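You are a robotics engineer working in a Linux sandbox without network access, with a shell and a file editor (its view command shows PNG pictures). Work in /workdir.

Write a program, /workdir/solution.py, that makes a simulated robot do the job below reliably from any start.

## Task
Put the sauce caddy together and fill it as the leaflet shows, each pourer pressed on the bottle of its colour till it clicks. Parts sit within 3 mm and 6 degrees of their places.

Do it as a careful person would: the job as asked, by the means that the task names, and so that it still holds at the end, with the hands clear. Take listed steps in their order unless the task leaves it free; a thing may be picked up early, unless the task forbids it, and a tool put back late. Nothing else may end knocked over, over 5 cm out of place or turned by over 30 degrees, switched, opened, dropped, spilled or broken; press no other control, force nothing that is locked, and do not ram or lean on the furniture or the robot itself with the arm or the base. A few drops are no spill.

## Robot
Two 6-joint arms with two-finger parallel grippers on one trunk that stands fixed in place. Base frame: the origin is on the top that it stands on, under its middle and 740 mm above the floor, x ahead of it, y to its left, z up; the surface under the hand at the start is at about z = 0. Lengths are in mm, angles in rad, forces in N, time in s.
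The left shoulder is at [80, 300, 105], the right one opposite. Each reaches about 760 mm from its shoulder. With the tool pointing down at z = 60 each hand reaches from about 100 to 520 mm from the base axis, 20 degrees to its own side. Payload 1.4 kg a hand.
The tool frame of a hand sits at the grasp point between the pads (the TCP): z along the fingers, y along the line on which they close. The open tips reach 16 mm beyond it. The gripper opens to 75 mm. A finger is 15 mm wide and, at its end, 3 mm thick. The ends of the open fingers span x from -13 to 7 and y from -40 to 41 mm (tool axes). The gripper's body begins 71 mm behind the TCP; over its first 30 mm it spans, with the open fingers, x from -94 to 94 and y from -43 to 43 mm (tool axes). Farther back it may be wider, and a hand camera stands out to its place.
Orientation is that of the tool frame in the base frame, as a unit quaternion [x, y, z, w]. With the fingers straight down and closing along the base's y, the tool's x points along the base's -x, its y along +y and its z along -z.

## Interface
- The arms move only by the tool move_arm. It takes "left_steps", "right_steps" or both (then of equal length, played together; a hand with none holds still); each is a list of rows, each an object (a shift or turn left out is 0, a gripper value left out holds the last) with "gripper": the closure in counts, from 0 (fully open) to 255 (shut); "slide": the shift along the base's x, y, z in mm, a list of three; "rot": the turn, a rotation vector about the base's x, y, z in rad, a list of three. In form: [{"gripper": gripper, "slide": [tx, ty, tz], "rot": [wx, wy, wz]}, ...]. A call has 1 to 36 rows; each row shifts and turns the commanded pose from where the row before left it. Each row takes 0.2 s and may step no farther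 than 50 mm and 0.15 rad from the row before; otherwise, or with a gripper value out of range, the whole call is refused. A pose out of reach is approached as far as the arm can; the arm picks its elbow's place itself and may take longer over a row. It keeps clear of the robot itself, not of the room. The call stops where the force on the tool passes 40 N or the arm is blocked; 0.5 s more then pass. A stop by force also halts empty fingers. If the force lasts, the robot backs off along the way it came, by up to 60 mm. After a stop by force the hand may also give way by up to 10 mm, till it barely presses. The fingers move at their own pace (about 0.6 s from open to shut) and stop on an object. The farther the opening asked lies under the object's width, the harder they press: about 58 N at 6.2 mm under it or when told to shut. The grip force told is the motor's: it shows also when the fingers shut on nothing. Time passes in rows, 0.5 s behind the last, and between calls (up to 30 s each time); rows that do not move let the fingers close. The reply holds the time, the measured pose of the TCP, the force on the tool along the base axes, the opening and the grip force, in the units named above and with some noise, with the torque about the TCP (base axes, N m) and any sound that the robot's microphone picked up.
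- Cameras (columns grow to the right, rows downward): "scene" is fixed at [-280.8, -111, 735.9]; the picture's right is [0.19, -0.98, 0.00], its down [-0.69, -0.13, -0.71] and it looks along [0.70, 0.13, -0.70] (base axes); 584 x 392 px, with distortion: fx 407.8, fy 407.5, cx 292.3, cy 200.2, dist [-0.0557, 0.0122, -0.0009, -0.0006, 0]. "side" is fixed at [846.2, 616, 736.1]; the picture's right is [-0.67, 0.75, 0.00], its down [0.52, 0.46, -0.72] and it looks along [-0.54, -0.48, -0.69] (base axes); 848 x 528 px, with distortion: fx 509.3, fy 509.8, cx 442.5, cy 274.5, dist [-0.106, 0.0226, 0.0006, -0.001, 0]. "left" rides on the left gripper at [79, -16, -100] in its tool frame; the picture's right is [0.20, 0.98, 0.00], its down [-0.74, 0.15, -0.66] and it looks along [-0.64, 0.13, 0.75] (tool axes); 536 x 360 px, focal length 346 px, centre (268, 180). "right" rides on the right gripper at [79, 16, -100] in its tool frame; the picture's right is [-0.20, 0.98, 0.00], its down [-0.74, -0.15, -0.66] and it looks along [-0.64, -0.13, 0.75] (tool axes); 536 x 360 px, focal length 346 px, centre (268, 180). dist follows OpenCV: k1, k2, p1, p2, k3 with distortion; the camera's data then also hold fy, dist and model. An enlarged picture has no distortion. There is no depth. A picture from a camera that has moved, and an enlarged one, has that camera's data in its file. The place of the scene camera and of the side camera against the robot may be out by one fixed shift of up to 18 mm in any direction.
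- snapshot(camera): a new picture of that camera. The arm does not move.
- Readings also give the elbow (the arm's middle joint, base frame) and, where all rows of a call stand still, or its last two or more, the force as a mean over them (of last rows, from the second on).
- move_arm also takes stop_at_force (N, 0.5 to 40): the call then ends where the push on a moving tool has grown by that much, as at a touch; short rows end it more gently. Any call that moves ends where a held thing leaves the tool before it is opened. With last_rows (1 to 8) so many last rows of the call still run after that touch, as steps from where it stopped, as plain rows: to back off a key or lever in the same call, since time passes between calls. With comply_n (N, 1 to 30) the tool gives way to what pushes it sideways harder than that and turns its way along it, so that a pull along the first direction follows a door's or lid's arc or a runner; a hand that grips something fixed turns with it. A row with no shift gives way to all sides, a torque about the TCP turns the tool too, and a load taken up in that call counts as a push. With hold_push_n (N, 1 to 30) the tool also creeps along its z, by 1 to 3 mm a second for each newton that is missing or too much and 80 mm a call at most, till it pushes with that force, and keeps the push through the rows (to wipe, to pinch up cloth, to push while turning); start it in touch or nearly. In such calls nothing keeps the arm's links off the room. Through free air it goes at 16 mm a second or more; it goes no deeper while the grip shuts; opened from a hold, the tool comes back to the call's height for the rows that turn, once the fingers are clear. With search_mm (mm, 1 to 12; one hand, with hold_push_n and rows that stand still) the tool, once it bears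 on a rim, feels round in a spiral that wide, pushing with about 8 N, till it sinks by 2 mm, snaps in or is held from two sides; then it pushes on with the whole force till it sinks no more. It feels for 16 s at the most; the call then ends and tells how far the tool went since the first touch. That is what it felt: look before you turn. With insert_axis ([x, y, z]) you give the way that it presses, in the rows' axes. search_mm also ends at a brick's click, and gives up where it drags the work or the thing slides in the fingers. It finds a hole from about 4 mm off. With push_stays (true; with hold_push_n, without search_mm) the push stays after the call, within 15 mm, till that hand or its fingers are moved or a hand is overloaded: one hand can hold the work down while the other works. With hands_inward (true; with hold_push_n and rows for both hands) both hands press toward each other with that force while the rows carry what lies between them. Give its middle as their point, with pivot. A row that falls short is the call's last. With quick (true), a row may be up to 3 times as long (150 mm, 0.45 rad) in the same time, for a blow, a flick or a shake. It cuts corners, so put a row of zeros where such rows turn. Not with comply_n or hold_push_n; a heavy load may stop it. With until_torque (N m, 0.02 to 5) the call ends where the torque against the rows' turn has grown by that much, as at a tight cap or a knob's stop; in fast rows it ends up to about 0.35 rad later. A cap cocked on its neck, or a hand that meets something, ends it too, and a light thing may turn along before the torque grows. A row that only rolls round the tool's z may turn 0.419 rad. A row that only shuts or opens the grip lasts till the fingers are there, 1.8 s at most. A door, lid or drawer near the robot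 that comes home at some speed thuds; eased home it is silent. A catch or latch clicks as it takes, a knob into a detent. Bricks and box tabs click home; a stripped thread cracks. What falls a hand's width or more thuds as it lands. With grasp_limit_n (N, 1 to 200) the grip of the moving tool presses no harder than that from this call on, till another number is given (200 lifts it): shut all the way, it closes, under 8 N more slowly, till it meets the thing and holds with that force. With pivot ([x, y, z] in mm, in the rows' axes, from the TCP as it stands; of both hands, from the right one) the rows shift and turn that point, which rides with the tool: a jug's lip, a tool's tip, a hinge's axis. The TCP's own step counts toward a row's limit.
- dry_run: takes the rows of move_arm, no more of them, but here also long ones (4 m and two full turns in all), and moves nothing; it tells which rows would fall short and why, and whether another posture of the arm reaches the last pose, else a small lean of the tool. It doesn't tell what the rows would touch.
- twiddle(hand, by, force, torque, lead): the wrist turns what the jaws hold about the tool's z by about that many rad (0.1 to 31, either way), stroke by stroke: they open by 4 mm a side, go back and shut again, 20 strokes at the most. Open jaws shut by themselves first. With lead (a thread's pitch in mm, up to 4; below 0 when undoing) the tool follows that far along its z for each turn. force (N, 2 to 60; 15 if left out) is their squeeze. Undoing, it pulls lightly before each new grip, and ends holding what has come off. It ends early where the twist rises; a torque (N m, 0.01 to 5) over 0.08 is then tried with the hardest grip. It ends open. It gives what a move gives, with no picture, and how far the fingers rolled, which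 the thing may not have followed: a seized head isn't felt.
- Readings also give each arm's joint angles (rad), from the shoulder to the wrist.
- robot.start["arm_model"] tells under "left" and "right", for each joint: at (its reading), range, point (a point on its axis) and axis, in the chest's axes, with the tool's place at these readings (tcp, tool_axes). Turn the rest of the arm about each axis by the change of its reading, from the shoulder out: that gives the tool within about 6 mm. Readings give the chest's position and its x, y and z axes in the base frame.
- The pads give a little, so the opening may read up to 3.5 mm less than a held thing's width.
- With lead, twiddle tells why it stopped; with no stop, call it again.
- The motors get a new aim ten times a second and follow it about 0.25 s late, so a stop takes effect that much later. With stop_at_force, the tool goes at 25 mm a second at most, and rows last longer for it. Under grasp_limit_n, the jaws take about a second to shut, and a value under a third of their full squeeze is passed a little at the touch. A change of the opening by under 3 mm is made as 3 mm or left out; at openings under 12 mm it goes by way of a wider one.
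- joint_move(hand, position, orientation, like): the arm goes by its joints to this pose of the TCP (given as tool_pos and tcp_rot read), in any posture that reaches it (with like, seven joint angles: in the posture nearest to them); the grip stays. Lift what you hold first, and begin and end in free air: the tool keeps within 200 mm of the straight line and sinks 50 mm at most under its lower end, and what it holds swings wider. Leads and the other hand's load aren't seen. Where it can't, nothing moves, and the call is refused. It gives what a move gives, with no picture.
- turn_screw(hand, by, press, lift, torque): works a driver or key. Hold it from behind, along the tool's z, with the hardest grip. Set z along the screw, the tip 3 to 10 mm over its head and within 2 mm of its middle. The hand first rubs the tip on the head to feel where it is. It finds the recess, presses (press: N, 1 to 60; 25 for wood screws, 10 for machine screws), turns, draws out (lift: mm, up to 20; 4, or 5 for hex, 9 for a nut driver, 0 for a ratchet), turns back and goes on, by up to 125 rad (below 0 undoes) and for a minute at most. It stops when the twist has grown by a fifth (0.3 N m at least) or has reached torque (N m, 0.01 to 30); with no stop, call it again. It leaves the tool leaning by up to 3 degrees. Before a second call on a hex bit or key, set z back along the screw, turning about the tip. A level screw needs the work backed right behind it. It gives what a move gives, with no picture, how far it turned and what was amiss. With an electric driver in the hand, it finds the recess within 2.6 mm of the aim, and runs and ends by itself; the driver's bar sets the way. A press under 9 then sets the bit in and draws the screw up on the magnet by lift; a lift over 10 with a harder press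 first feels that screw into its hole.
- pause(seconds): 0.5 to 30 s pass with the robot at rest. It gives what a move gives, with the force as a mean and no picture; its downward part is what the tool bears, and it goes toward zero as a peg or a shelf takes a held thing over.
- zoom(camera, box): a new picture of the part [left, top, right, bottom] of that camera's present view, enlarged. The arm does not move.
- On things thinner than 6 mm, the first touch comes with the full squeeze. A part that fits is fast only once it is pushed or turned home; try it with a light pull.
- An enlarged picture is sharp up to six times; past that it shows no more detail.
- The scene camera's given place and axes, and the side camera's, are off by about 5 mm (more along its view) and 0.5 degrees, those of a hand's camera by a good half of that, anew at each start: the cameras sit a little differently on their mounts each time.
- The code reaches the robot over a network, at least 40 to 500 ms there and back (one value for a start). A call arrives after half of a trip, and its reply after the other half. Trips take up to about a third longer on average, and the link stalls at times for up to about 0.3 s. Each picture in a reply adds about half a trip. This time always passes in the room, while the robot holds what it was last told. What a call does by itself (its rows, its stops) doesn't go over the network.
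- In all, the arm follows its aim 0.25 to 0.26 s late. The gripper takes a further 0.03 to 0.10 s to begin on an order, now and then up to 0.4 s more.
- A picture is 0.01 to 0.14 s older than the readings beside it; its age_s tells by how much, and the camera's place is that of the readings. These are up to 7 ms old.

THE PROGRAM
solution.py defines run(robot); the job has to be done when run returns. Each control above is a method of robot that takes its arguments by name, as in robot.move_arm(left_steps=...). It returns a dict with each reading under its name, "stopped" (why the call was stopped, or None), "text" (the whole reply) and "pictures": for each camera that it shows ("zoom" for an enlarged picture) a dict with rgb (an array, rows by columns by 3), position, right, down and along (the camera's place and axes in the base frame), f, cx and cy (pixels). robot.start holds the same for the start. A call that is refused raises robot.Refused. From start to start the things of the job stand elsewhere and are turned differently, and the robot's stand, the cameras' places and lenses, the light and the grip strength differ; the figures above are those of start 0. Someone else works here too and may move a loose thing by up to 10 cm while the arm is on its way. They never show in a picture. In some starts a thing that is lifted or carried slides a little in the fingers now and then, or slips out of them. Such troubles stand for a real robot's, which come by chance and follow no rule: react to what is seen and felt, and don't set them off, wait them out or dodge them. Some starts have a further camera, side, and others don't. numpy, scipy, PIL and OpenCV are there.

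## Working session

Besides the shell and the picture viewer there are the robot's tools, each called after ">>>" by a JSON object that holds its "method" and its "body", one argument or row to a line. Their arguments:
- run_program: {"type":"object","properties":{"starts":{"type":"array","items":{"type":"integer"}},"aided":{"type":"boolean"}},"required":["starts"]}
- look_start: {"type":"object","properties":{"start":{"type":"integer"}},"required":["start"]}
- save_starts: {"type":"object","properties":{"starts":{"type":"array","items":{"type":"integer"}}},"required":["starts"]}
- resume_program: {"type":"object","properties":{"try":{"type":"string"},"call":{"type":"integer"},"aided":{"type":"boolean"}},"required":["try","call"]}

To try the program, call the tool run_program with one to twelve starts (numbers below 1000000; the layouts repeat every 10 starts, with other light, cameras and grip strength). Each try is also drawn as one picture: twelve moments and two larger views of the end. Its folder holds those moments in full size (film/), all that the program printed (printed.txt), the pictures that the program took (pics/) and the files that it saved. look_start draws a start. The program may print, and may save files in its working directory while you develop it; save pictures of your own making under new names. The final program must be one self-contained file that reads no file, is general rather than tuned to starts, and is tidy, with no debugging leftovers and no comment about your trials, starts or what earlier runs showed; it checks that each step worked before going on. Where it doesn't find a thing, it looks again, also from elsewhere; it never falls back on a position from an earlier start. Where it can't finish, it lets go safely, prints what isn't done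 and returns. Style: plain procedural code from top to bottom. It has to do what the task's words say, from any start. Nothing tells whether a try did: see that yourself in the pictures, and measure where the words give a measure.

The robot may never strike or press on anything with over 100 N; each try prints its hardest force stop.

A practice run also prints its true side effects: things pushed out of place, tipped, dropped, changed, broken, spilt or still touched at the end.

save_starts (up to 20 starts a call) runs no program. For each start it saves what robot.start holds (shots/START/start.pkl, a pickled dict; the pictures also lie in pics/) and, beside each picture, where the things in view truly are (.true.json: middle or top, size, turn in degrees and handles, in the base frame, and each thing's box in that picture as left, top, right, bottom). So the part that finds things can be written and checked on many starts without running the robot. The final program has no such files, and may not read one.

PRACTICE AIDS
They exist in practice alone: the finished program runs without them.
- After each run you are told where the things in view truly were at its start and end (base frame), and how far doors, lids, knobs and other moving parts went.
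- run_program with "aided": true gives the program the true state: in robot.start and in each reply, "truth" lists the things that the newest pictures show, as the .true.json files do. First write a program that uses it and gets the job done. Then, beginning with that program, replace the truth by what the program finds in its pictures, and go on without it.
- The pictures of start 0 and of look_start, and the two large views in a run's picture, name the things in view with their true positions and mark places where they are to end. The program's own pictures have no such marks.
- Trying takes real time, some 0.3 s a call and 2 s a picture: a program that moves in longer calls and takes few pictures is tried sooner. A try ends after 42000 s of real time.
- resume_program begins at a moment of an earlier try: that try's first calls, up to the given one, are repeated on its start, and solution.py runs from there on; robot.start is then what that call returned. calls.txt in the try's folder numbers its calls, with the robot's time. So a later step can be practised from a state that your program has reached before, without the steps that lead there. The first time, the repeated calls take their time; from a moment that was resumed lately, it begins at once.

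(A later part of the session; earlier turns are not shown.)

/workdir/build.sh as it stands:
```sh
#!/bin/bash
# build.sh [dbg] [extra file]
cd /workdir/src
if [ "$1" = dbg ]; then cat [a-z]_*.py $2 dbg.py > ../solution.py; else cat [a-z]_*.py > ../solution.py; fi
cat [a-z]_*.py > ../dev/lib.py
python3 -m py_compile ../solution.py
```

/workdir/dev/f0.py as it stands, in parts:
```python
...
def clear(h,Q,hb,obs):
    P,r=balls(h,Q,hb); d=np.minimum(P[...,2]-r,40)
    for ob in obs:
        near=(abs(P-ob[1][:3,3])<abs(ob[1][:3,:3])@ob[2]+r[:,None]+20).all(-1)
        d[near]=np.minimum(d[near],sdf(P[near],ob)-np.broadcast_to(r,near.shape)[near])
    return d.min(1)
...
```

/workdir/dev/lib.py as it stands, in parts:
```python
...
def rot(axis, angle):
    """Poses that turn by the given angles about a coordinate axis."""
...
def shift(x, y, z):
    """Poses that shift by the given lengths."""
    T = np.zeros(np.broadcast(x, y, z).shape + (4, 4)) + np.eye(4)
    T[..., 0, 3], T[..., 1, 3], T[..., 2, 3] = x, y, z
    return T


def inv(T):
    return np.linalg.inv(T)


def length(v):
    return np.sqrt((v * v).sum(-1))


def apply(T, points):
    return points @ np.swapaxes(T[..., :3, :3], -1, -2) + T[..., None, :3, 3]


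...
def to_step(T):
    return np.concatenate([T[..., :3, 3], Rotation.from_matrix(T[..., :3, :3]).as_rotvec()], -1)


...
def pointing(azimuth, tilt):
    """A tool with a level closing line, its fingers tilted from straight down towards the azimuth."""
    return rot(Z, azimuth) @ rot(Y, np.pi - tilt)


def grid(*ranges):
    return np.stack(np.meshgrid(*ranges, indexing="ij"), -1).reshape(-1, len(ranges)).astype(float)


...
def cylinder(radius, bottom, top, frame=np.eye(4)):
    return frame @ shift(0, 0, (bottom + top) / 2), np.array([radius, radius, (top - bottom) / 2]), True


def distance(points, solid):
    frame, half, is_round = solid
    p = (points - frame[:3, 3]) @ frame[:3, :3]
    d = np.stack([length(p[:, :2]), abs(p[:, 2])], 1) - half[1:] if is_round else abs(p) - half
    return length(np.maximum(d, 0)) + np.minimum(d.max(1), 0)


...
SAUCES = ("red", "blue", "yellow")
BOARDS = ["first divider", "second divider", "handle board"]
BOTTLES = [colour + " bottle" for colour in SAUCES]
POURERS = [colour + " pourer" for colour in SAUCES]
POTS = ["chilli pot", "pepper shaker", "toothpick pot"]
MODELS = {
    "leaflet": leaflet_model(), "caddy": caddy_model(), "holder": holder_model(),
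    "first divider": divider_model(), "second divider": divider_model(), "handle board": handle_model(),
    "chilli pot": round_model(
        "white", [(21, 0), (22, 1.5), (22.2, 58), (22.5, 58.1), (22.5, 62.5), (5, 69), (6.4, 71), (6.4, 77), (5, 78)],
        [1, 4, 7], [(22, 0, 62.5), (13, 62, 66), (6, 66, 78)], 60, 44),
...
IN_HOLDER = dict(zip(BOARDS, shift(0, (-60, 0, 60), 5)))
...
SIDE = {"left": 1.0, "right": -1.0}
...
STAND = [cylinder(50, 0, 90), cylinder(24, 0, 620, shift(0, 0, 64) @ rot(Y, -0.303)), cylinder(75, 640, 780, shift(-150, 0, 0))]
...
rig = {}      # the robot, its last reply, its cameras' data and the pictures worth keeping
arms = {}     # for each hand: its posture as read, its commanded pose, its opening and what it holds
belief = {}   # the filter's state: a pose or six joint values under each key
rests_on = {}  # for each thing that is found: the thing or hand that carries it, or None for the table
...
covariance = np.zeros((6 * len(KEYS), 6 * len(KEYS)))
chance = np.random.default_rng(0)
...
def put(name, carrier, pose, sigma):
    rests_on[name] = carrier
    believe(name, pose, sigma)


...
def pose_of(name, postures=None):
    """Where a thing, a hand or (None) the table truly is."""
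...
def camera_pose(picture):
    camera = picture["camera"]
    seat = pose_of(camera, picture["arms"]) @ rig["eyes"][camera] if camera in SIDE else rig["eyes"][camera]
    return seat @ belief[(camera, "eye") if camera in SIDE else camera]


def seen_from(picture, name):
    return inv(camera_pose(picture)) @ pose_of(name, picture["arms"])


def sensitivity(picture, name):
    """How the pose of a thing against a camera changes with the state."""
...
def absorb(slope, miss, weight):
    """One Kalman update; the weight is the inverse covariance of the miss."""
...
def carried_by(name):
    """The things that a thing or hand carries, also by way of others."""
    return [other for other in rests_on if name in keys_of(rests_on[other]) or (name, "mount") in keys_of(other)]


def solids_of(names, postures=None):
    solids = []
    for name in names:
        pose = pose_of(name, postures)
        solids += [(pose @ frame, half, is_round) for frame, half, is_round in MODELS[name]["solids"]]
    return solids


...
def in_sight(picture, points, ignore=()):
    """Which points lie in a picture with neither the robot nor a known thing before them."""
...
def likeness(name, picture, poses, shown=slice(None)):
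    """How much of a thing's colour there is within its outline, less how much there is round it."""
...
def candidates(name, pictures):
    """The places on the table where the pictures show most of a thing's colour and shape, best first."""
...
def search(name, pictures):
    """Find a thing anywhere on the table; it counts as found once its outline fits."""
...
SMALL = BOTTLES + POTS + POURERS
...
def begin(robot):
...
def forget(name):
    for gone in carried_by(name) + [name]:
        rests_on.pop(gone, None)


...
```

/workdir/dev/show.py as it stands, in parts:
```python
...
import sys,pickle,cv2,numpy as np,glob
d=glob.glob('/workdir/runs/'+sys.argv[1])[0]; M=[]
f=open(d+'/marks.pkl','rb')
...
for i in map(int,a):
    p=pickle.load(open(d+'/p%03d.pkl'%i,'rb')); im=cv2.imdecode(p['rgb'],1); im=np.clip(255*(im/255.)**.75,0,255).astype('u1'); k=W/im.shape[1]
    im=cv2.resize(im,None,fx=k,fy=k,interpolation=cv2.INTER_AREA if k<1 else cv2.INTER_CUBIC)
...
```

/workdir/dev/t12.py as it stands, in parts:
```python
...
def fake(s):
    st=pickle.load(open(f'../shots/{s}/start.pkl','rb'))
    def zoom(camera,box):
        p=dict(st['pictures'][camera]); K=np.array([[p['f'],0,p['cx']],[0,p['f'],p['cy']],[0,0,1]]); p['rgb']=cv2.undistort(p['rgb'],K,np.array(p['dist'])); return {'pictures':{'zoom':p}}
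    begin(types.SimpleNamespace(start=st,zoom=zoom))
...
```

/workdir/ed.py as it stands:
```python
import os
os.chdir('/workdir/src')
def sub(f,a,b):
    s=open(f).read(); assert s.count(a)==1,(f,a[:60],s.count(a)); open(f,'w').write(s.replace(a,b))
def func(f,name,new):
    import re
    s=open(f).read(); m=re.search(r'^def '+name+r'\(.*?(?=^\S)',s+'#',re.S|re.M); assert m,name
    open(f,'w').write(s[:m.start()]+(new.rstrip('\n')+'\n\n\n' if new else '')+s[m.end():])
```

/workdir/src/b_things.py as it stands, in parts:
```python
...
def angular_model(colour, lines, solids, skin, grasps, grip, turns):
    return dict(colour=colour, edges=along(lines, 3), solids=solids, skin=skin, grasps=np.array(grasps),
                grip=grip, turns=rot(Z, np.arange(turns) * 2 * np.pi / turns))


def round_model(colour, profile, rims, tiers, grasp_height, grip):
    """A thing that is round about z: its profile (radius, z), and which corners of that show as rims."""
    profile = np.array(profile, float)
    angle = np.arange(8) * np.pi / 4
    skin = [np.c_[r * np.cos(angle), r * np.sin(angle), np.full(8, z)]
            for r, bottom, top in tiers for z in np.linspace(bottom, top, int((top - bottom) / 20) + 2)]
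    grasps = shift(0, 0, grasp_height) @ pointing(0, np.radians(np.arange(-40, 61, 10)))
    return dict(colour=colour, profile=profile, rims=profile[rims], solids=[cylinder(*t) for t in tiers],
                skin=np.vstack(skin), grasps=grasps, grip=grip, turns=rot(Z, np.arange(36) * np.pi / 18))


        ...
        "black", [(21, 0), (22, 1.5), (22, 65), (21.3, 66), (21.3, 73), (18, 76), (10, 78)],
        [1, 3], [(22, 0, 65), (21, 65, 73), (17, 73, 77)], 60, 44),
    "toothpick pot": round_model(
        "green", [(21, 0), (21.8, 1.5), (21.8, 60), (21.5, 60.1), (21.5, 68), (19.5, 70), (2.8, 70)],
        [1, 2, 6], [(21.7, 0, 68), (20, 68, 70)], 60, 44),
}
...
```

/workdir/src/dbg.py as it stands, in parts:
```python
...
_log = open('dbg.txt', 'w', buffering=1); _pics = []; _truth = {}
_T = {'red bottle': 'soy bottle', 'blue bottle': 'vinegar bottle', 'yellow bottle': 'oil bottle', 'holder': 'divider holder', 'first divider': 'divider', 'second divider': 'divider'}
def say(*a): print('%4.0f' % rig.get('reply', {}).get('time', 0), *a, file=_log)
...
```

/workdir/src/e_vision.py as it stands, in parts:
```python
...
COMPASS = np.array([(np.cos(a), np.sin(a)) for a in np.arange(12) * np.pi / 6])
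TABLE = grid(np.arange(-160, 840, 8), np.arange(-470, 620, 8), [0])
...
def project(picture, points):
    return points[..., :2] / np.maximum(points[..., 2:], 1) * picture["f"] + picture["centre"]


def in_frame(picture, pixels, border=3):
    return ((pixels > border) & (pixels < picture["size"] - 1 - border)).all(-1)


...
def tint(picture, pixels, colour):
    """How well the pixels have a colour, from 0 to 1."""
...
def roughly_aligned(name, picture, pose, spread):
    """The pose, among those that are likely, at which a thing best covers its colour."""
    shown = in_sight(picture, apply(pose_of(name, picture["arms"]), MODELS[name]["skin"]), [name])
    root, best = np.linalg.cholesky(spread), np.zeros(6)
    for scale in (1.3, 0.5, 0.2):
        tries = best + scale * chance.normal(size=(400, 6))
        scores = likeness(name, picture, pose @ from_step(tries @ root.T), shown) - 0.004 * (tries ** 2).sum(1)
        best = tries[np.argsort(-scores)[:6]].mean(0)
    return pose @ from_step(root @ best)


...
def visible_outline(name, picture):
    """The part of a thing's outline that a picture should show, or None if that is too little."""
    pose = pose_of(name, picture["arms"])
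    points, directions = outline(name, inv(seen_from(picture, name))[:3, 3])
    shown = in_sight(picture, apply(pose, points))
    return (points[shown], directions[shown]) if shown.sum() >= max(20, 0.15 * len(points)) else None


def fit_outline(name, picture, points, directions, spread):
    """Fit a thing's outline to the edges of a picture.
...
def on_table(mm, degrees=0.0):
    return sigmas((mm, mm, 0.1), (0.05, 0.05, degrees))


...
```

View /workdir/m.png

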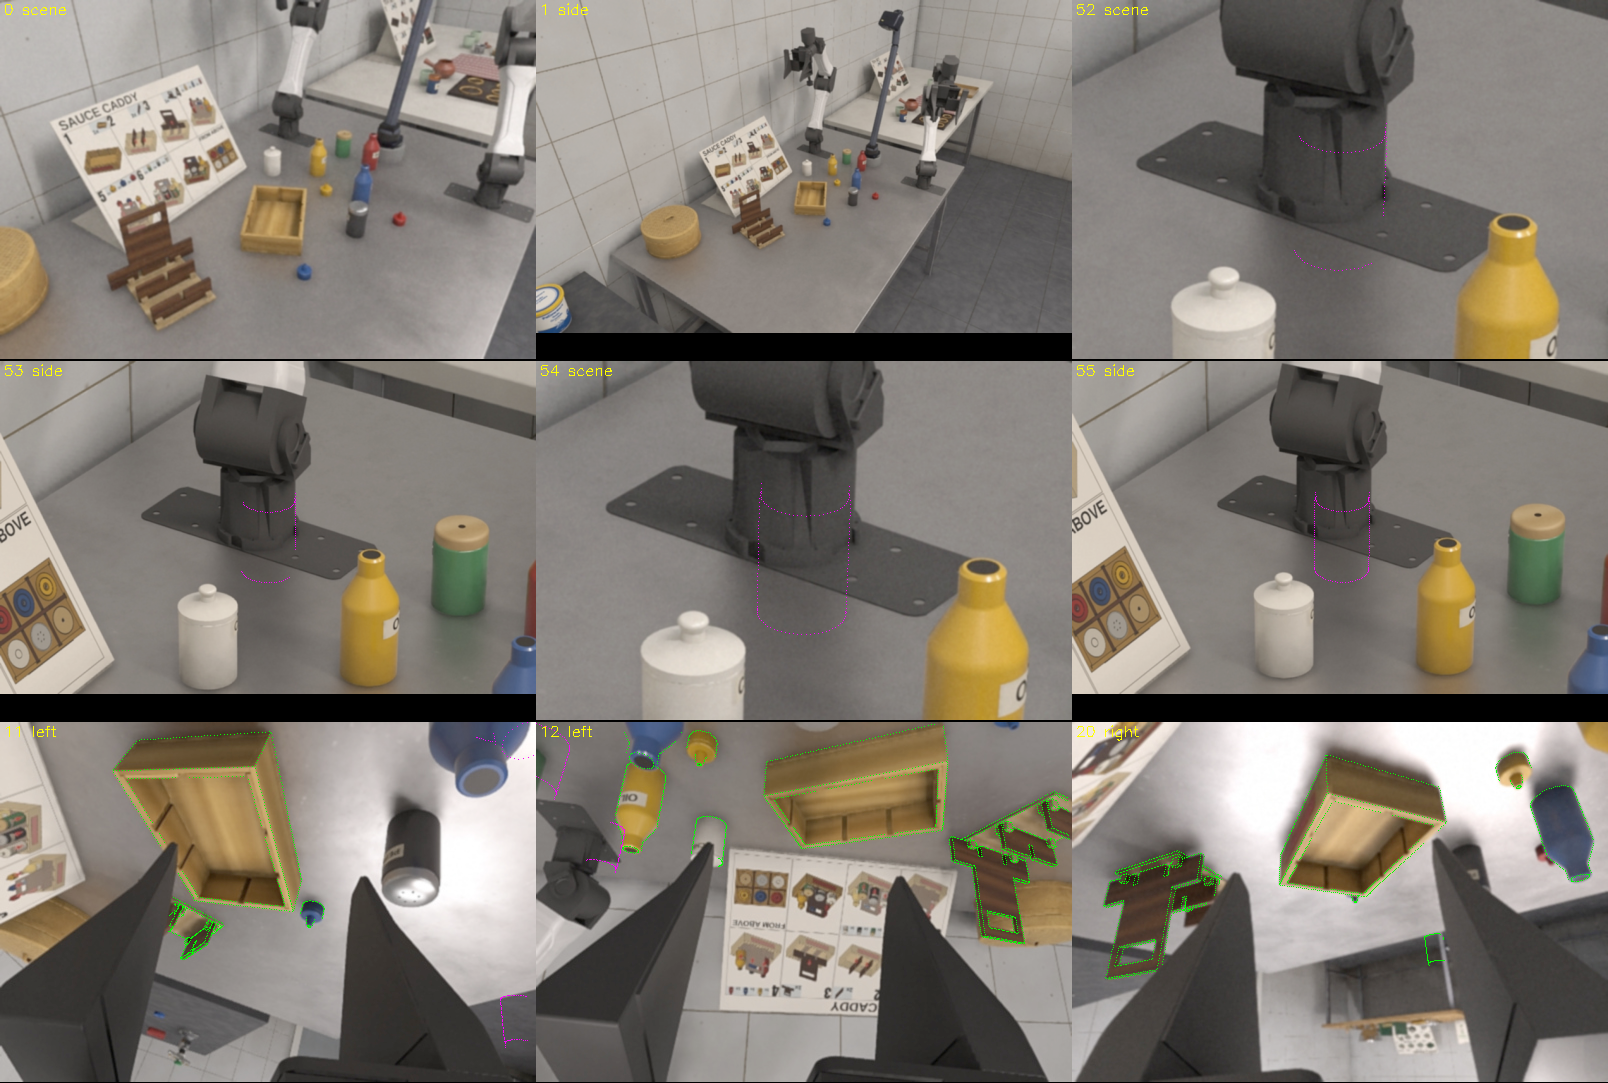

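```bash
cd /workdir/dev; cat > off.py <<'EOF'
# offline replay helpers
import pickle,glob,re,cv2,numpy as np,lib
from lib import *
np.set_printoptions(precision=2,suppress=True,linewidth=200)
TN={'red bottle': 'soy bottle', 'blue bottle': 'vinegar bottle', 'yellow bottle': 'oil bottle', 'holder': 'divider holder', 'first divider': 'divider', 'second divider': 'divider'}
class R: pass
def pic(d,i):
    p=pickle.load(open(d+'/p%03d.pkl'%i,'rb')); p['rgb']=np.ascontiguousarray(cv2.imdecode(p['rgb'],1)[:,:,::-1]); return p
def load(run,i):
    d=glob.glob('/workdir/runs/'+run)[0]; r=R(); r.start=pickle.load(open(d+'/start.pkl','rb')); begin(r)
    p=pic(d,i); b,c,ro=p['state']; belief.clear(); belief.update(b); covariance[:]=c; rests_on.update(ro)
    for h in SIDE: arms[h].update(p['arms'][h])
    return d
def truth(s,name):
    for f in glob.glob('/workdir/shots/%d/pics/*.true.json'%(s%10))+glob.glob('/workdir/shots/%d/pics/*.true.json'%(s%10+10)):
        import json; j=json.load(open(f)); j=j if isinstance(j,list) else j.get('things',j)
        for t in j:
            if t['name']==TN.get(name,name): return np.array(t['centre'],float)
def survey_pics(run):
    d=glob.glob('/workdir/runs/'+run)[0]; t=open(d+'/dbg.txt').read()
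    n=int(re.search(r'try (\d+) ',t[t.index('> search red bottle'):]).group(1)); f=int(re.search(r'obs (\d+) ',t[t.index('> calibrate'):]).group(1))
    load(run,n); forget('red bottle'); return [pic(d,i) for i in range(f-2*len(rig['fixed']),n)]
EOF
cat > t14.py <<'EOF'
from off import *
import sys,time
for run in sys.argv[1:]:
    s=int(run.split('start')[1]); P=survey_pics(run); off=pose_of('caddy')[:2,3]-truth(s,'caddy')[:2]
    print(run,len(P),[p['camera'][:2] for p in P].count('sc'))
    for name in ['chilli pot','pepper shaker']:
        t=truth(s,name); T=shift(*(t[:2]+off),0)
        o=[]
        for p in P:
            if in_sight(p,apply(T,MODELS[name]['skin'].mean(0)[None]))[0]:
                tr=shift(*(chance.normal(size=(2,60))*3),0)@T
                o.append('%s%d:%.1f'%(p['camera'][:2],p['id'],likeness(name,p,inv(camera_pose(p))@tr).max()))
        print(' ',name,*o); print('   cands',[(c[:2,3]-T[:2,3]).round().tolist() for c in candidates(name,P)])
EOF
python3 t14.py 012_start{20,31,22,23,26,38}
```

```text
012_start20 37 7
  chilli pot si33:0.2 si34:0.2 ri39:0.2
   cands [[-188.0, -519.0], [-185.0, -511.0], [-182.0, -503.0], [-163.0, -534.0]]
  pepper shaker sc28:0.4 sc29:0.4 sc30:0.1 si33:0.4 si34:0.5 si35:0.5 si36:0.7 ri39:0.4 ri40:0.3
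   cands [[-38.0, 450.0], [-36.0, 476.0], [-20.0, 460.0], [46.0, 518.0]]
012_start31 38 8
  chilli pot le10:0.6 le13:0.6 le14:0.6 le15:0.7 le17:0.6 ri19:0.4 ri21:0.5 ri22:0.5 ri24:0.4 ri25:0.6 sc28:0.8 sc30:0.8 sc32:0.8 sc33:0.8 si34:0.8 si36:0.8 si38:0.7 ri41:0.6 le43:0.3
   cands [[0.0, 2.0], [525.0, -225.0], [183.0, -48.0], [115.0, -38.0]]
  pepper shaker si7:0.4 le10:0.4 le11:0.4 le13:0.5 le14:0.5 le15:0.4 le17:0.3 ri21:0.1 ri22:0.4 ri25:0.5 ri26:0.5 ri27:0.5 sc29:0.5 sc30:0.5 sc31:0.5 sc33:0.5 si35:0.4 si36:0.5 si37:0.5 ri41:0.2 le43:0.5
   cands [[-253.0, -349.0], [-229.0, -335.0], [252.0, 343.0], [251.0, 341.0]]
012_start22 38 8
  chilli pot sc6:0.6 si7:0.6 le10:0.7 le11:0.7 le12:0.6 le13:0.8 le15:0.6 le16:0.6 le18:0.6 ri19:0.2 ri20:0.3 ri21:0.3 ri22:0.7 ri23:0.9 ri24:0.6 ri25:0.6 ri27:0.5 sc28:0.8 sc29:0.8 sc30:0.6 sc31:0.5 si34:0.6 si35:0.7 si36:0.5 si37:0.6
   cands [[-369.0, -439.0], [-349.0, -451.0], [-346.0, -451.0], [-396.0, -409.0]]
  pepper shaker le15:0.4 le18:0.3 ri20:0.4 ri24:0.2 sc28:0.4 sc29:0.5 sc30:0.4 si34:0.3 si35:0.4 si36:0.3 ri41:0.6 le43:0.4
   cands [[-92.0, -122.0], [-107.0, 347.0], [-93.0, -126.0], [-80.0, -145.0]]
012_start23 38 8
  chilli pot si7:0.3 le10:0.8 le11:0.7 le15:0.1 le16:0.2 le17:0.1 le18:0.6 ri19:0.3 ri21:0.1 ri22:0.4 ri24:0.4 ri25:0.2 ri27:0.4 sc31:0.8 sc33:0.7 si37:-0.1 si39:0.1
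   cands [[152.0, -458.0], [-56.0, -463.0], [-61.0, -456.0], [-9.0, 10.0]]
  pepper shaker le10:0.4 le11:0.3 ri21:0.2 ri23:0.4 ri27:0.4 sc29:0.4 sc31:0.5 si35:0.5 si36:0.4 si37:0.5
   cands [[-119.0, -362.0], [-120.0, -340.0], [-135.0, -353.0], [-155.0, 110.0]]
012_start26 38 9
  chilli pot le11:0.7 le12:0.6 ri17:-0.0 ri20:0.7 ri23:0.2 sc26:0.8 sc27:0.8 sc28:0.8 sc29:0.7 si32:0.8 si33:0.8 si34:0.8 si35:0.8
   cands [[-319.0, -467.0], [-309.0, -466.0], [5.0, 4.0], [-327.0, -462.0]]
  pepper shaker sc4:0.3 sc7:0.3 le9:0.5 le14:0.5 le15:0.5 ri17:0.5 ri18:0.5 ri20:0.5 ri21:0.5 ri23:0.5 sc29:0.5 sc31:0.4
   cands [[-77.0, 291.0], [-90.0, 269.0], [-501.0, 299.0], [-374.0, -662.0]]
012_start38 38 8
  chilli pot si34:0.8 si36:0.8 ri40:0.2 le43:0.6
   cands [[-234.0, 340.0], [-238.0, 337.0], [-343.0, 172.0], [-355.0, -417.0]]
  pepper shaker le15:0.6 ri25:0.5 sc31:0.3 sc32:0.3 si36:0.4 si39:0.4 ri41:0.2
   cands [[-520.0, -336.0], [-538.0, -318.0], [-509.0, -353.0], [-561.0, -295.0]]
```

```bash
cd /workdir; cat > /tmp/e.py <<'EOF'
from ed import *
func('e_vision.py','likeness','''def likeness(name, picture, poses, shown=slice(None)):
    """How much of a thing's colour there is within its outline and not round it."""
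    model = MODELS[name]
    pixels = project(picture, apply(poses, model["skin"]))
    middle = pixels.mean(1, keepdims=True)
    reach = (pixels - middle) @ COMPASS.T
    rim = np.take_along_axis(pixels, reach.argmax(1)[..., None], 1)
    halo = rim + COMPASS * (2 + 0.3 * reach.max(1).min(1))[:, None, None]
    shares = []
    for spots in ((middle + 0.85 * (pixels - middle))[:, shown], halo):
        counted = in_frame(picture, spots)
        shares.append((tint(picture, spots, model["colour"]) * counted).sum(1) / (counted.sum(1) + 1))
    return shares[0] * (1 - shares[1]) ** (4 if "profile" in model else 1)
''')
func('e_vision.py','candidates','''def candidates(name, pictures):
    """The places on the table where the pictures show most of a thing's colour and shape, best first."""
    model = MODELS[name]
    parts = {name: np.eye(4)}
    if name == "holder":
        parts.update({board: pose for board, pose in IN_HOLDER.items() if rests_on.get(board, name) == name})
    small, size = "profile" in model, length(model["skin"][:, :2]).max()
    spots = TABLE + model["skin"].mean(0) * (0, 0, 1)
    solids = STAND + solids_of([other for other in rests_on if other not in [name] + carried_by(name)])
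    spots = spots[np.min([distance(spots, solid) for solid in solids], 0) > 10]
    cameras = [inv(camera_pose(picture)) for picture in pictures]
    hits = 0
    for picture, camera in zip(pictures, cameras):
        pixels = project(picture, apply(camera, spots))
        hits = hits + tint(picture, pixels, model["colour"]) * in_frame(picture, pixels)
    spots = chance.permutation(spots[hits > 0.3])[:20000 if small else 700]
    if not len(spots):
        return []
    sights = np.array([in_sight(picture, spots, [name] + carried_by(name)) for picture in pictures])

    def score(places, index):
        total, poses = np.zeros(len(places)), shift(places[:, 0], places[:, 1], 0) @ rot(Z, places[:, 2])
        for picture, camera, shown in zip(pictures, cameras, sights[:, index]):
            if shown.any():
                total[shown] += sum(likeness(part, picture, camera @ poses[shown] @ pose) for part, pose in parts.items())
        return total / len(parts) / (sights[:, index].sum(0) + (1.5 if small else 0.5))

    index, turn = grid(np.arange(len(spots)), [0] if small else np.arange(8) * np.pi / 4).T
    index = index.astype(int)
    places = np.c_[spots[index, :2], turn]
    scores, found = score(places, index), []
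    while len(found) < 8 and scores.max() > 0.03:
        k = scores.argmax()
        best = places[k]
        for scale in (0.3, 0.12, 0.05):
            tries = best + scale * chance.normal(size=(100, 3)) * (size, size, 0 if small else 1.2)
            marks = score(tries, np.full(len(tries), index[k]))
            best = tries[marks.argmax()]
        found.append((marks.max(), shift(best[0], best[1], 0) @ rot(Z, best[2])))
        scores[(length(places[:, :2] - places[k, :2]) < max(size, 35)) & (abs(places[:, 2] - places[k, 2]) < 0.1)] = 0
    return sorted(found, key=lambda entry: -entry[0])
''')
EOF
python3 /tmp/e.py 2>&1 || (cp /tmp/e.py e_tmp.py; python3 e_tmp.py); ./build.sh dbg; cd dev; cat > t14.py <<'EOF'
from off import *
import sys,time
for run in sys.argv[1:]:
    s=int(run.split('start')[1]); P=survey_pics(run); off=pose_of('caddy')[:2,3]-truth(s,'caddy')[:2]
    print(run,len(P))
    for name in BOTTLES+POURERS+POTS[::-1]:
        t=truth(s,name); T=shift(*(t[:2]+off),0); t0=time.time(); C=candidates(name,P)
        print(' ',name[:10],*['%.2f%s'%(m,'*' if length(c[:2,3]-T[:2,3])<15 else '') for m,c in C][:5],'t%.1f'%(time.time()-t0),end=' |')
        g=[c for m,c in C if length(c[:2,3]-T[:2,3])<15]; put(name,None,g[0] if g else T,on_table(3))
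    print()
EOF
python3 t14.py 012_start{20,31,22,23,26,38}
```

```text
012_start20 37
  red bottle 0.55* 0.46* 0.44* 0.32* 0.28 t1.8 |  blue bottl 0.50* 0.36* 0.35* 0.34* 0.12 t0.9 |  yellow bot 0.55* 0.53* 0.37 0.15 0.14 t2.0 |  red pourer 0.48* 0.18 0.15 0.14 t0.5 |  blue poure 0.46* 0.16 t0.3 |  yellow pou 0.46* 0.14 0.12 t0.5 |  toothpick  0.19* 0.14* 0.13 0.10 0.09 t0.6 |  pepper sha 0.32 0.24 0.23* 0.22 0.20 t2.8 |  chilli pot 0.33 0.27 0.26 0.25 0.22 t2.2 |
012_start31 38
  red bottle 0.56* 0.50* 0.43 0.29* 0.17 t1.2 |  blue bottl 0.46* 0.43* 0.35 0.30 0.29* t2.0 |  yellow bot 0.60* 0.42 0.34* 0.16 0.15 t2.8 |  red pourer 0.40* 0.15 0.09 0.08 0.06 t0.5 |  blue poure 0.47* 0.18 0.14 0.14 0.10 t0.8 |  yellow pou 0.46* 0.21 0.15 0.08 0.08 t1.0 |  toothpick  0.43 0.41 0.38 0.32 0.30* t0.6 |  pepper sha 0.33 0.33* 0.31 0.31 0.27 t4.5 |  chilli pot 0.47* 0.33 0.33 0.32 0.28 t3.8 |
012_start22 38
  red bottle 0.50* 0.36* 0.35 0.29* 0.19 t2.5 |  blue bottl 0.45* 0.43* 0.38 0.20 0.11 t1.4 |  yellow bot 0.50* 0.37 0.32* 0.13 0.13 t2.8 |  red pourer 0.60* 0.23 0.19 0.15 t0.7 |  blue poure 0.49* 0.22 0.18 0.16 0.13 t0.6 |  yellow pou 0.57* 0.25 0.20 0.18 0.14 t1.0 |  toothpick  0.32 0.30 0.27* 0.16 0.10 t1.0 |  pepper sha 0.33 0.32 0.26 0.26 0.23 t3.7 |  chilli pot 0.52* 0.44 0.41 0.32 0.32 t2.5 |
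012_start23 38
  red bottle 0.50* 0.38* 0.36* 0.34* 0.30* t1.7 |  blue bottl 0.39* 0.33 0.30* 0.26* 0.26 t1.7 |  yellow bot 0.61* 0.39* 0.34 0.14 0.13 t2.5 |  red pourer 0.53* 0.15 0.15 t0.5 |  blue poure 0.33* 0.16 t0.4 |  yellow pou 0.58* 0.11 0.06 0.05 0.05 t0.6 |  toothpick  0.33 0.26* 0.24 0.23 0.23 t0.4 |  pepper sha 0.30* 0.27 0.27 0.25 0.25 t3.7 |  chilli pot 0.26 0.25 0.25 0.24 0.24 t2.9 |
012_start26 38
  red bottle 0.51* 0.47* 0.26 0.17 0.16 t0.8 |  blue bottl 0.58* 0.52* 0.40* 0.20 0.13 t1.3 |  yellow bot 0.58* 0.50 0.41* 0.39 0.13 t2.4 |  red pourer 0.56* 0.18 0.10 0.09 0.07 t0.4 |  blue poure 0.60* 0.23 0.20 0.19 t0.5 |  yellow pou 0.58* 0.23 0.19 0.12 0.10 t0.7 |  toothpick  0.34 0.33* 0.32 0.21 0.19 t0.9 |  pepper sha 0.32* 0.29 0.29 0.28 0.25 t3.3 |  chilli pot 0.56* 0.41 0.32 0.30 0.27 t3.1 |
012_start38 38
  red bottle 0.49* 0.43* 0.42* 0.34 0.14 t1.3 |  blue bottl 0.39* 0.31* 0.25* 0.15 0.14 t0.7 |  yellow bot 0.44* 0.39* 0.27 0.11 0.11 t2.2 |  red pourer 0.28* 0.25 0.21 0.13 0.06 t0.5 |  blue poure 0.38* 0.14 0.10 0.10 0.05 t0.3 |  yellow pou 0.46* 0.13 0.13 0.12 0.10 t0.8 |  toothpick  0.21 0.19 0.13 0.12 0.12 t0.7 |  pepper sha 0.31 0.26 0.26 0.25 0.25 t3.1 |  chilli pot 0.39 0.39* 0.27 0.24 0.21 t2.1 |
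```

```bash
cd /workdir; cat > e_tmp.py <<'EOF'
from ed import *
sub('e_vision.py','return total / len(parts) / (sights[:, index].sum(0) + (1.5 if small else 0.5))','return total / len(parts) - 0.08 * sights[:, index].sum(0)')
sub('e_vision.py','** (4 if "profile" in model else 1)','** (2 if "profile" in model else 1)')
EOF
python3 e_tmp.py; ./build.sh dbg; cd dev; sed -i "s/'%.2f%s'/'%.1f%s'/; s/,'t%.1f'%(time.time()-t0)//" t14.py;  python3 t14.py 012_start{20,31,22,23,26,38}
```

```text
012_start20 37
  red bottle 10.4* 7.9* 7.9* 5.2 4.5 |  blue bottl 4.5* 3.3* 2.8* 0.4 0.4 |  yellow bot 4.3* 3.3* 2.9 1.4 1.1 |  red pourer 4.3* 3.8 3.6 1.0 |  blue poure 2.8* 1.5 |  yellow pou 5.5* 1.8 |  toothpick  1.5* 0.9* 0.8 |  pepper sha 2.8 2.5* 1.7 1.6 1.6 |  chilli pot 5.9 4.8 4.8 4.1 3.8 |
012_start31 38
  red bottle 5.6* 4.8 3.9 2.4 2.1 |  blue bottl 7.1* 6.5 5.9* 5.3 1.7 |  yellow bot 9.8* 7.1 5.9* 5.3 3.2 |  red pourer 4.4* 2.5 2.3* 2.0 1.2 |  blue poure 8.2* 2.2 1.7 |  yellow pou 9.1* 5.8 3.1 1.1 |  toothpick  3.6 3.5 3.4 2.0* |  pepper sha 6.0* 5.7 5.3 5.2* 2.1 |  chilli pot 9.2* 7.0 6.4 5.3 5.2 |
012_start22 38
  red bottle 9.9* 8.0* 6.0 5.0* 0.6 |  blue bottl 3.5* 3.3 3.3* 1.9 1.0 |  yellow bot 7.2* 6.3* 5.6 1.8 1.7 |  red pourer 8.2* 5.1 4.1 2.5 |  blue poure 8.5* 4.3* 3.0 |  yellow pou 9.8* 4.5 2.9 2.8 |  toothpick  3.5 3.5 2.0 1.9 |  pepper sha 4.5 3.7 2.7 2.0 2.0 |  chilli pot 12.2* 4.2 4.2 3.5 3.5 |
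012_start23 38
  red bottle 9.3* 8.1* 7.8* 6.7* 4.7 |  blue bottl 7.1* 4.7* 4.6* 4.1* |  yellow bot 6.2* 5.3* 4.5 2.0 1.8 |  red pourer 4.0* 3.2 |  blue poure 3.0* |  yellow pou 7.3* 3.2 |  toothpick  1.5 1.4* 1.2 1.1 1.1 |  pepper sha 3.3 3.2* 2.7 2.2 2.0 |  chilli pot 3.4* 3.3 3.3 3.3 3.2* |
012_start26 38
  red bottle 4.3* 4.2* 1.4 0.7 0.2 |  blue bottl 3.9* 3.4 2.6* 2.0 1.2 |  yellow bot 8.4* 6.5* 5.4 1.4 1.3 |  red pourer 3.2* 1.7 1.0 |  blue poure 13.3* 2.2 1.4 0.1 |  yellow pou 8.4* 2.7 0.4 |  toothpick  2.9 2.9 2.5* 1.9 |  pepper sha 5.3 3.5* 3.4 3.4 2.2 |  chilli pot 8.6 7.2* 6.9 6.2 6.1 |
012_start38 38
  red bottle 3.7* 2.3 2.1 1.6 1.4 |  blue bottl 1.8* 1.5* 1.4* 1.2 0.7 |  yellow bot 5.3* 4.5* 2.9 0.9 0.9 |  red pourer 4.4 4.0 2.4* 0.4 0.2 |  blue poure 2.2* 0.8 0.4 0.3 |  yellow pou 5.4* 1.3 0.8 |  toothpick  1.4 1.1* 0.7 0.4 |  pepper sha 2.2 2.1 2.0 1.9 1.8 |  chilli pot 3.9 3.5 3.4 3.2 3.1 |
```

```bash
cd /workdir/dev; cat > t15.py <<'EOF'
from off import *
import sys,time
ims=[]
for run,name in [('012_start20','chilli pot'),('012_start26','chilli pot'),('012_start22','pepper shaker'),('012_start38','pepper shaker'),('012_start22','toothpick pot'),('012_start38','red pourer')]:
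    s=int(run.split('start')[1]); P=survey_pics(run); off=pose_of('caddy')[:2,3]-truth(s,'caddy')[:2]
    for o in SMALL:
        if o!=name: put(o,None,shift(*(truth(s,o)[:2]+off),0),on_table(3))
    C=candidates(name,P); print(run,name,truth(s,name)[:2]+off,[c[:2,3].round().tolist() for m,c in C][:4])
    T=C[0][1]; L=[(likeness(name,p,(inv(camera_pose(p))@T)[None])[0],i) for i,p in enumerate(P) if in_sight(p,apply(T,MODELS[name]['skin'].mean(0)[None]))[0]]
    L.sort(reverse=True); row=[]
    for l,i in [L[int(k)] for k in np.linspace(0,len(L)-1,8)]:
        p=P[i]; px=project(p,apply(inv(camera_pose(p))@T,MODELS[name]['skin'])); im=p['rgb'].copy(); c=px.mean(0); r=1.8*abs(px-c).max()
        k=90/r; M=np.array([[k,0,90-k*c[0]],[0,k,90-k*c[1]]]); im=cv2.warpAffine(im,M,(180,180))
        for u,v in (px-c)*k+90: cv2.circle(im,(int(u),int(v)),1,(255,0,255),-1)
        cv2.putText(im,'%s%d %.2f'%(p['camera'][:2],p['id'],l),(2,12),0,.45,(255,255,0)); row.append(im)
    ims.append(np.hstack(row))
cv2.imwrite('/workdir/m.png',np.vstack(ims)[:,:,::-1])
EOF
python3 t15.py
```

```text
012_start20 chilli pot [ 19.28 157.07] [[686.0, 84.0], [525.0, -52.0], [527.0, -48.0], [620.0, 14.0]]
012_start26 chilli pot [220.66  46.83] [[544.0, -6.0], [224.0, 51.0], [525.0, -6.0], [578.0, 37.0]]
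012_start22 pepper shaker [ 170.8  -107.67] [[185.0, -76.0], [178.0, -92.0], [204.0, -40.0], [816.0, 634.0]]
012_start38 pepper shaker [451.7   32.64] [[742.0, 613.0], [733.0, 605.0], [451.0, 63.0], [693.0, 610.0]]
012_start22 toothpick pot [247.8  312.33] [[255.0, 329.0], [253.0, 326.0], [232.0, 297.0], [273.0, 363.0]]
012_start38 red pourer [175.7  101.64] [[242.0, 289.0], [300.0, 275.0], [175.0, 95.0], [141.0, 82.0]]Traceback (most recent call last):
  File "/workdir/dev/t15.py", line 11, in <module>
    for l,i in [L[int(k)] for k in np.linspace(0,len(L)-1,8)]:
                ~^^^^^^^^
IndexError: list index out of range
```

View /workdir/m.png

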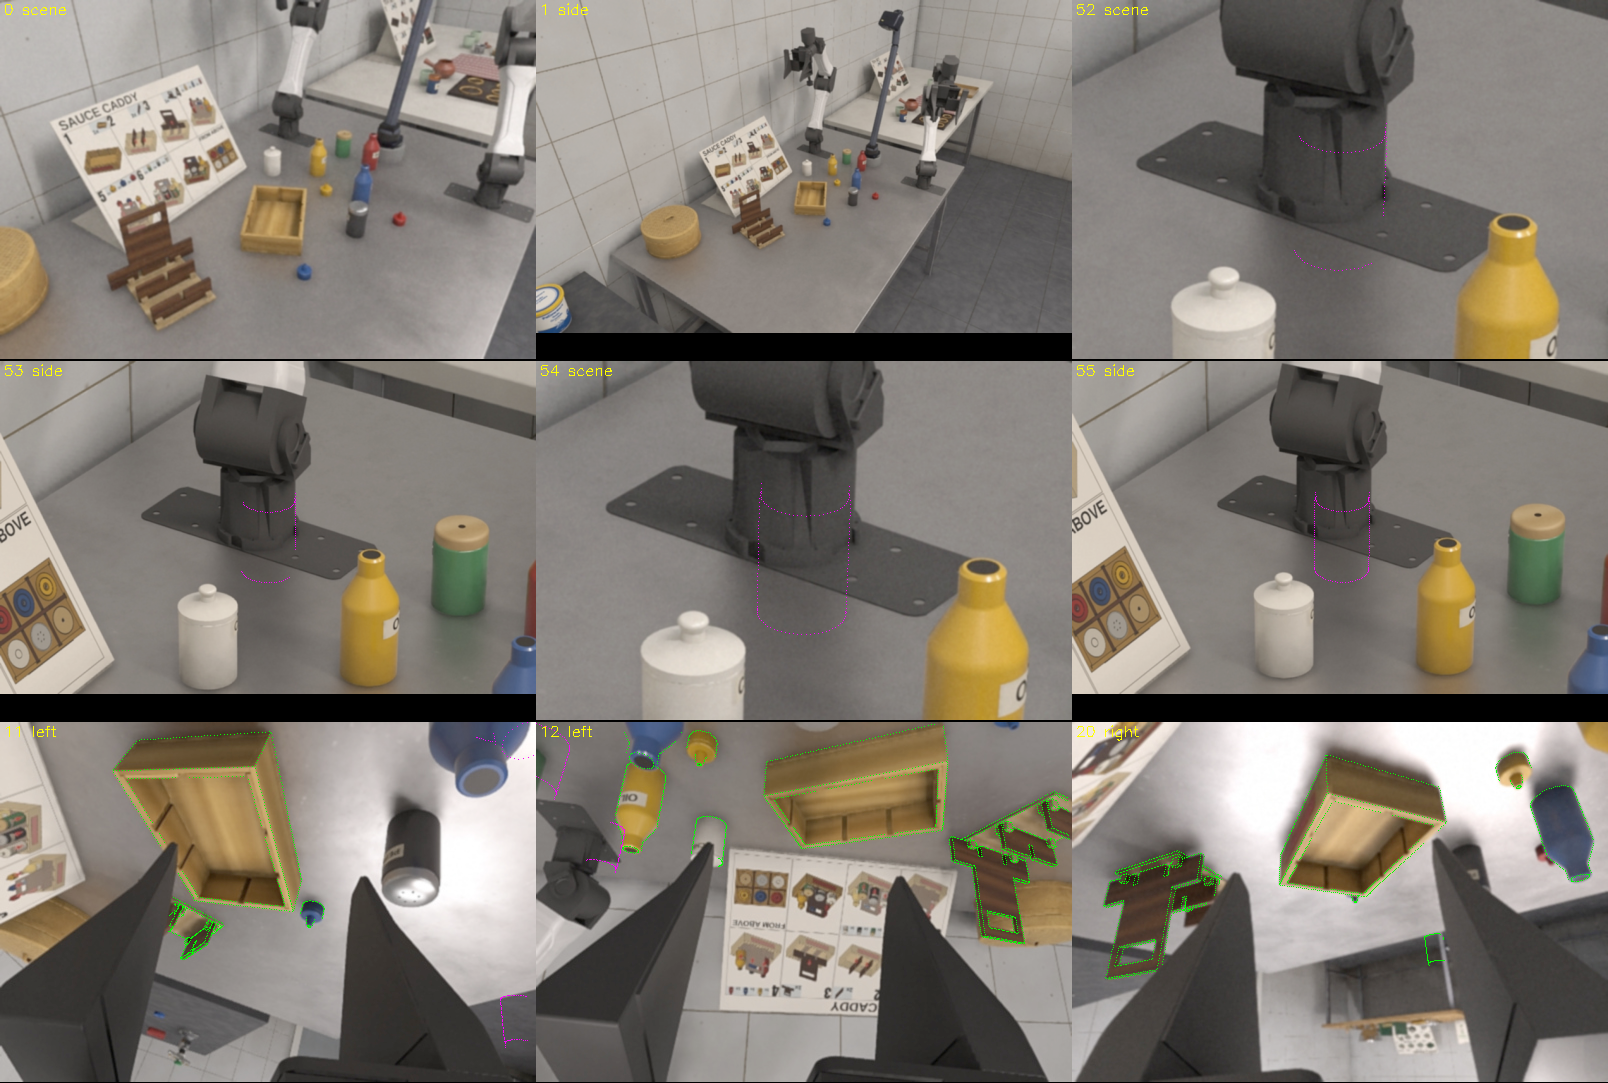

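```bash
cd /workdir; cat > e_tmp.py <<'EOF'
from ed import *
sub('e_vision.py','''    pixels = project(picture, apply(poses, model["skin"]))
    middle = pixels.mean(1, keepdims=True)''','''    pixels = project(picture, apply(poses, model["paint"]))
    middle = pixels.mean(1, keepdims=True)''')
sub('e_vision.py','''MODELS[name]["skin"]), [name])
    root''','''MODELS[name]["paint"]), [name])
    root''')
sub('e_vision.py','spots = TABLE + model["skin"].mean(0) * (0, 0, 1)','spots = TABLE + model["paint"].mean(0) * (0, 0, 1)')
sub('e_vision.py','for solid in solids], 0) > 10]','for solid in solids], 0) > 18]')
sub('e_vision.py','''        for scale in (0.3, 0.12, 0.05):
            tries = best + scale * chance.normal(size=(100, 3)) * (size, size, 0 if small else 1.2)''','''        for scale in (0.1,) if small else (0.3, 0.12, 0.05):
            tries = best + scale * chance.normal(size=(100, 3)) * (size, size, 0 if small else 1.2)''')
sub('b_things.py','solids=solids, skin=skin, grasps=np.array(grasps),\n                grip=grip,','solids=solids, skin=skin, paint=skin,\n                grasps=np.array(grasps), grip=grip,')
func('b_things.py','round_model','''def round_model(colour, profile, rims, tiers, grasp_height, grip, painted=np.inf):
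    """A thing that is round about z: its profile (radius, z), and which corners of that show as rims."""
    profile = np.array(profile, float)
    angle = np.arange(8) * np.pi / 4
    skin = np.vstack([np.c_[r * np.cos(angle), r * np.sin(angle), np.full(8, z)]
                      for r, bottom, top in tiers for z in np.linspace(bottom, top, int((top - bottom) / 20) + 2)])
    grasps = shift(0, 0, grasp_height) @ pointing(0, np.radians(np.arange(-40, 61, 10)))
    return dict(colour=colour, profile=profile, rims=profile[rims], solids=[cylinder(*t) for t in tiers], skin=skin,
                paint=skin[skin[:, 2] < painted], grasps=grasps, grip=grip, turns=rot(Z, np.arange(36) * np.pi / 18))
''')
sub('b_things.py','(17, 73, 77)], 60, 44)','(17, 73, 77)], 60, 44, 60)')
sub('b_things.py','(20, 68, 70)], 60, 44)','(20, 68, 70)], 60, 44, 60)')
EOF
python3 e_tmp.py; ./build.sh dbg; cd dev; cat > t14.py <<'EOF'
from off import *
import sys,time
def evid(name,pose,P):
    b,c=dict(belief),covariance.copy(); put(name,None,pose,on_table(5)); S=[]
    V=[(p,visible_outline(name,p)) for p in P]; V=[(len(l[0])*min(p['f']/length(seen_from(p,name)[:3,3]),2),p) for p,l in V if l]
    V.sort(key=lambda e:-e[0])
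    for w,p in V[:8]:
        l=visible_outline(name,p)
        if not l: continue
        slope=sensitivity(p,name); sp=slope@covariance@slope.T+lib.FIT_FLOOR; ps,inf,sup=fit_outline(name,p,*l,sp)
        miss=to_step(inv(seen_from(p,name))@ps); W=inf@np.linalg.inv(np.eye(6)+sp@inf)
        if sup>.5 and miss@W@miss<30: absorb(slope,miss,W)
        S.append(sup)
    belief.update(b); covariance[:]=c; forget(name); return np.mean(S+[0.4]),len(S)
for run in sys.argv[1:]:
    s=int(run.split('start')[1]); P=survey_pics(run); off=pose_of('caddy')[:2,3]-truth(s,'caddy')[:2]
    print(run,len(P))
    for name in BOTTLES+POURERS+POTS[::-1]:
        t=truth(s,name); T=shift(*(t[:2]+off),0); t0=time.time(); C=candidates(name,P)
        print(' ',name[:10],*['%.1f%s(%.2f/%d)'%(m,'*' if length(c[:2,3]-T[:2,3])<15 else '',*evid(name,c,P)) for m,c in C[:(3 if name not in POTS else 8)]],end=' |' if name not in POTS else '\n')
        g=[c for m,c in C if length(c[:2,3]-T[:2,3])<15]; put(name,None,g[0] if g else T,on_table(3))
EOF
python3 t14.py 012_start{20,22,38,23}
```

```text
012_start20 37
  red bottle 10.4*(0.72/8) 3.6(0.67/8) 2.1(0.72/8) |  blue bottl 4.5*(0.69/8) 1.7(0.41/8) 1.1(0.60/8) |  yellow bot 4.2*(0.71/8) 1.6(0.69/6) 1.5(0.35/7) |  red pourer 4.2*(0.77/8) 0.3(0.42/8) |  blue poure 2.6*(0.77/6) |  yellow pou 5.5*(0.74/8) 0.3(0.33/5) |  toothpick  3.3*(0.76/8) 1.3(0.56/8) 0.8(0.41/8)
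  pepper sha 4.3*(0.75/8) 1.7(0.37/8) 1.6(0.54/8) 1.3(0.35/8) 1.1(0.34/8) 1.0(0.34/3) 1.0(0.25/4) 0.9(0.31/8)
  chilli pot 4.7(0.34/8) 4.1(0.35/8) 3.8(0.34/8) 3.6(0.36/8) 3.2(0.35/8) 3.2(0.38/8) 3.1(0.34/8) 2.6(0.38/8)
012_start22 38
  red bottle 9.9*(0.70/8) 3.7(0.67/8) 2.7(0.42/8) |  blue bottl 3.2*(0.75/8) 2.9(0.41/8) 1.8(0.61/8) |  yellow bot 7.2*(0.74/8) 3.3(0.59/8) 3.2(0.55/8) |  red pourer 8.1*(0.77/8) 1.4(0.49/8) |  blue poure 7.8*(0.75/8) 1.2(0.76/8) 0.5(0.38/8) |  yellow pou 9.8*(0.78/8) 1.5(0.64/8) 0.7(0.37/8) |  toothpick  6.5*(0.75/8) 3.9(0.43/8) 2.3(0.47/8) 0.4(0.35/8)
  pepper sha 7.5*(0.70/8) 3.7(0.71/8) 3.1(0.47/8) 1.8(0.33/6) 1.6(0.34/8) 1.5(0.32/5) 1.5(0.32/8) 1.3(0.38/7)
  chilli pot 12.0*(0.77/8) 4.2(0.39/8) 4.1(0.37/8) 3.3(0.41/8) 3.2(0.39/8) 3.1(0.34/8) 3.1(0.37/8) 2.8(0.32/8)
012_start38 38
  red bottle 3.6*(0.57/7) 1.4(0.45/5) 1.2(0.29/8) |  blue bottl 1.8*(0.67/8) 0.5(0.32/8) 0.5(0.52/8) |  yellow bot 5.2*(0.67/8) 1.6(0.68/8) 1.4(0.43/8) |  red pourer 2.4*(0.50/8) 0.2(0.34/7) 0.1(0.36/3) |  blue poure 2.1*(0.54/5) 0.3(0.50/5) 0.3(0.33/5) |  yellow pou 5.3*(0.59/8) 0.2(0.35/8) |  toothpick  2.1*(0.69/8) 1.6(0.45/8) 0.6(0.41/8)
  pepper sha 2.3*(0.63/8) 1.5(0.31/8) 1.5(0.39/8) 1.3(0.41/8) 1.2(0.41/8) 1.1(0.56/8) 1.0(0.28/8) 0.9(0.31/8)
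  chilli pot 3.6(0.17/8) 3.2(0.20/8) 2.9(0.14/8) 2.8(0.13/8) 2.7(0.22/8) 2.5(0.28/8) 2.4(0.18/8) 2.2(0.17/8)
012_start23 38
  red bottle 9.3*(0.73/8) 3.4(0.47/8) 1.9(0.46/8) |  blue bottl 7.1*(0.71/8) 1.7(0.72/8) 1.1(0.43/8) |  yellow bot 6.1*(0.74/8) 2.1(0.60/8) 2.0(0.33/8) |  red pourer 3.9*(0.76/7) |  blue poure 3.0*(0.67/8) |  yellow pou 7.4*(0.76/8) |  toothpick  2.4*(0.76/7) 1.5(0.42/7) 0.2(0.34/6)
  pepper sha 6.4*(0.74/8) 2.3(0.46/8) 1.7(0.48/8) 1.2(0.37/8) 1.1(0.39/8) 1.1(0.42/8) 1.0(0.43/8) 1.0(0.36/7)
  chilli pot 3.4*(0.68/8) 3.0(0.29/8) 2.9(0.34/8) 2.4(0.34/8) 2.2(0.38/8) 2.0(0.33/8) 1.9(0.69/8) 1.7(0.42/8)
```

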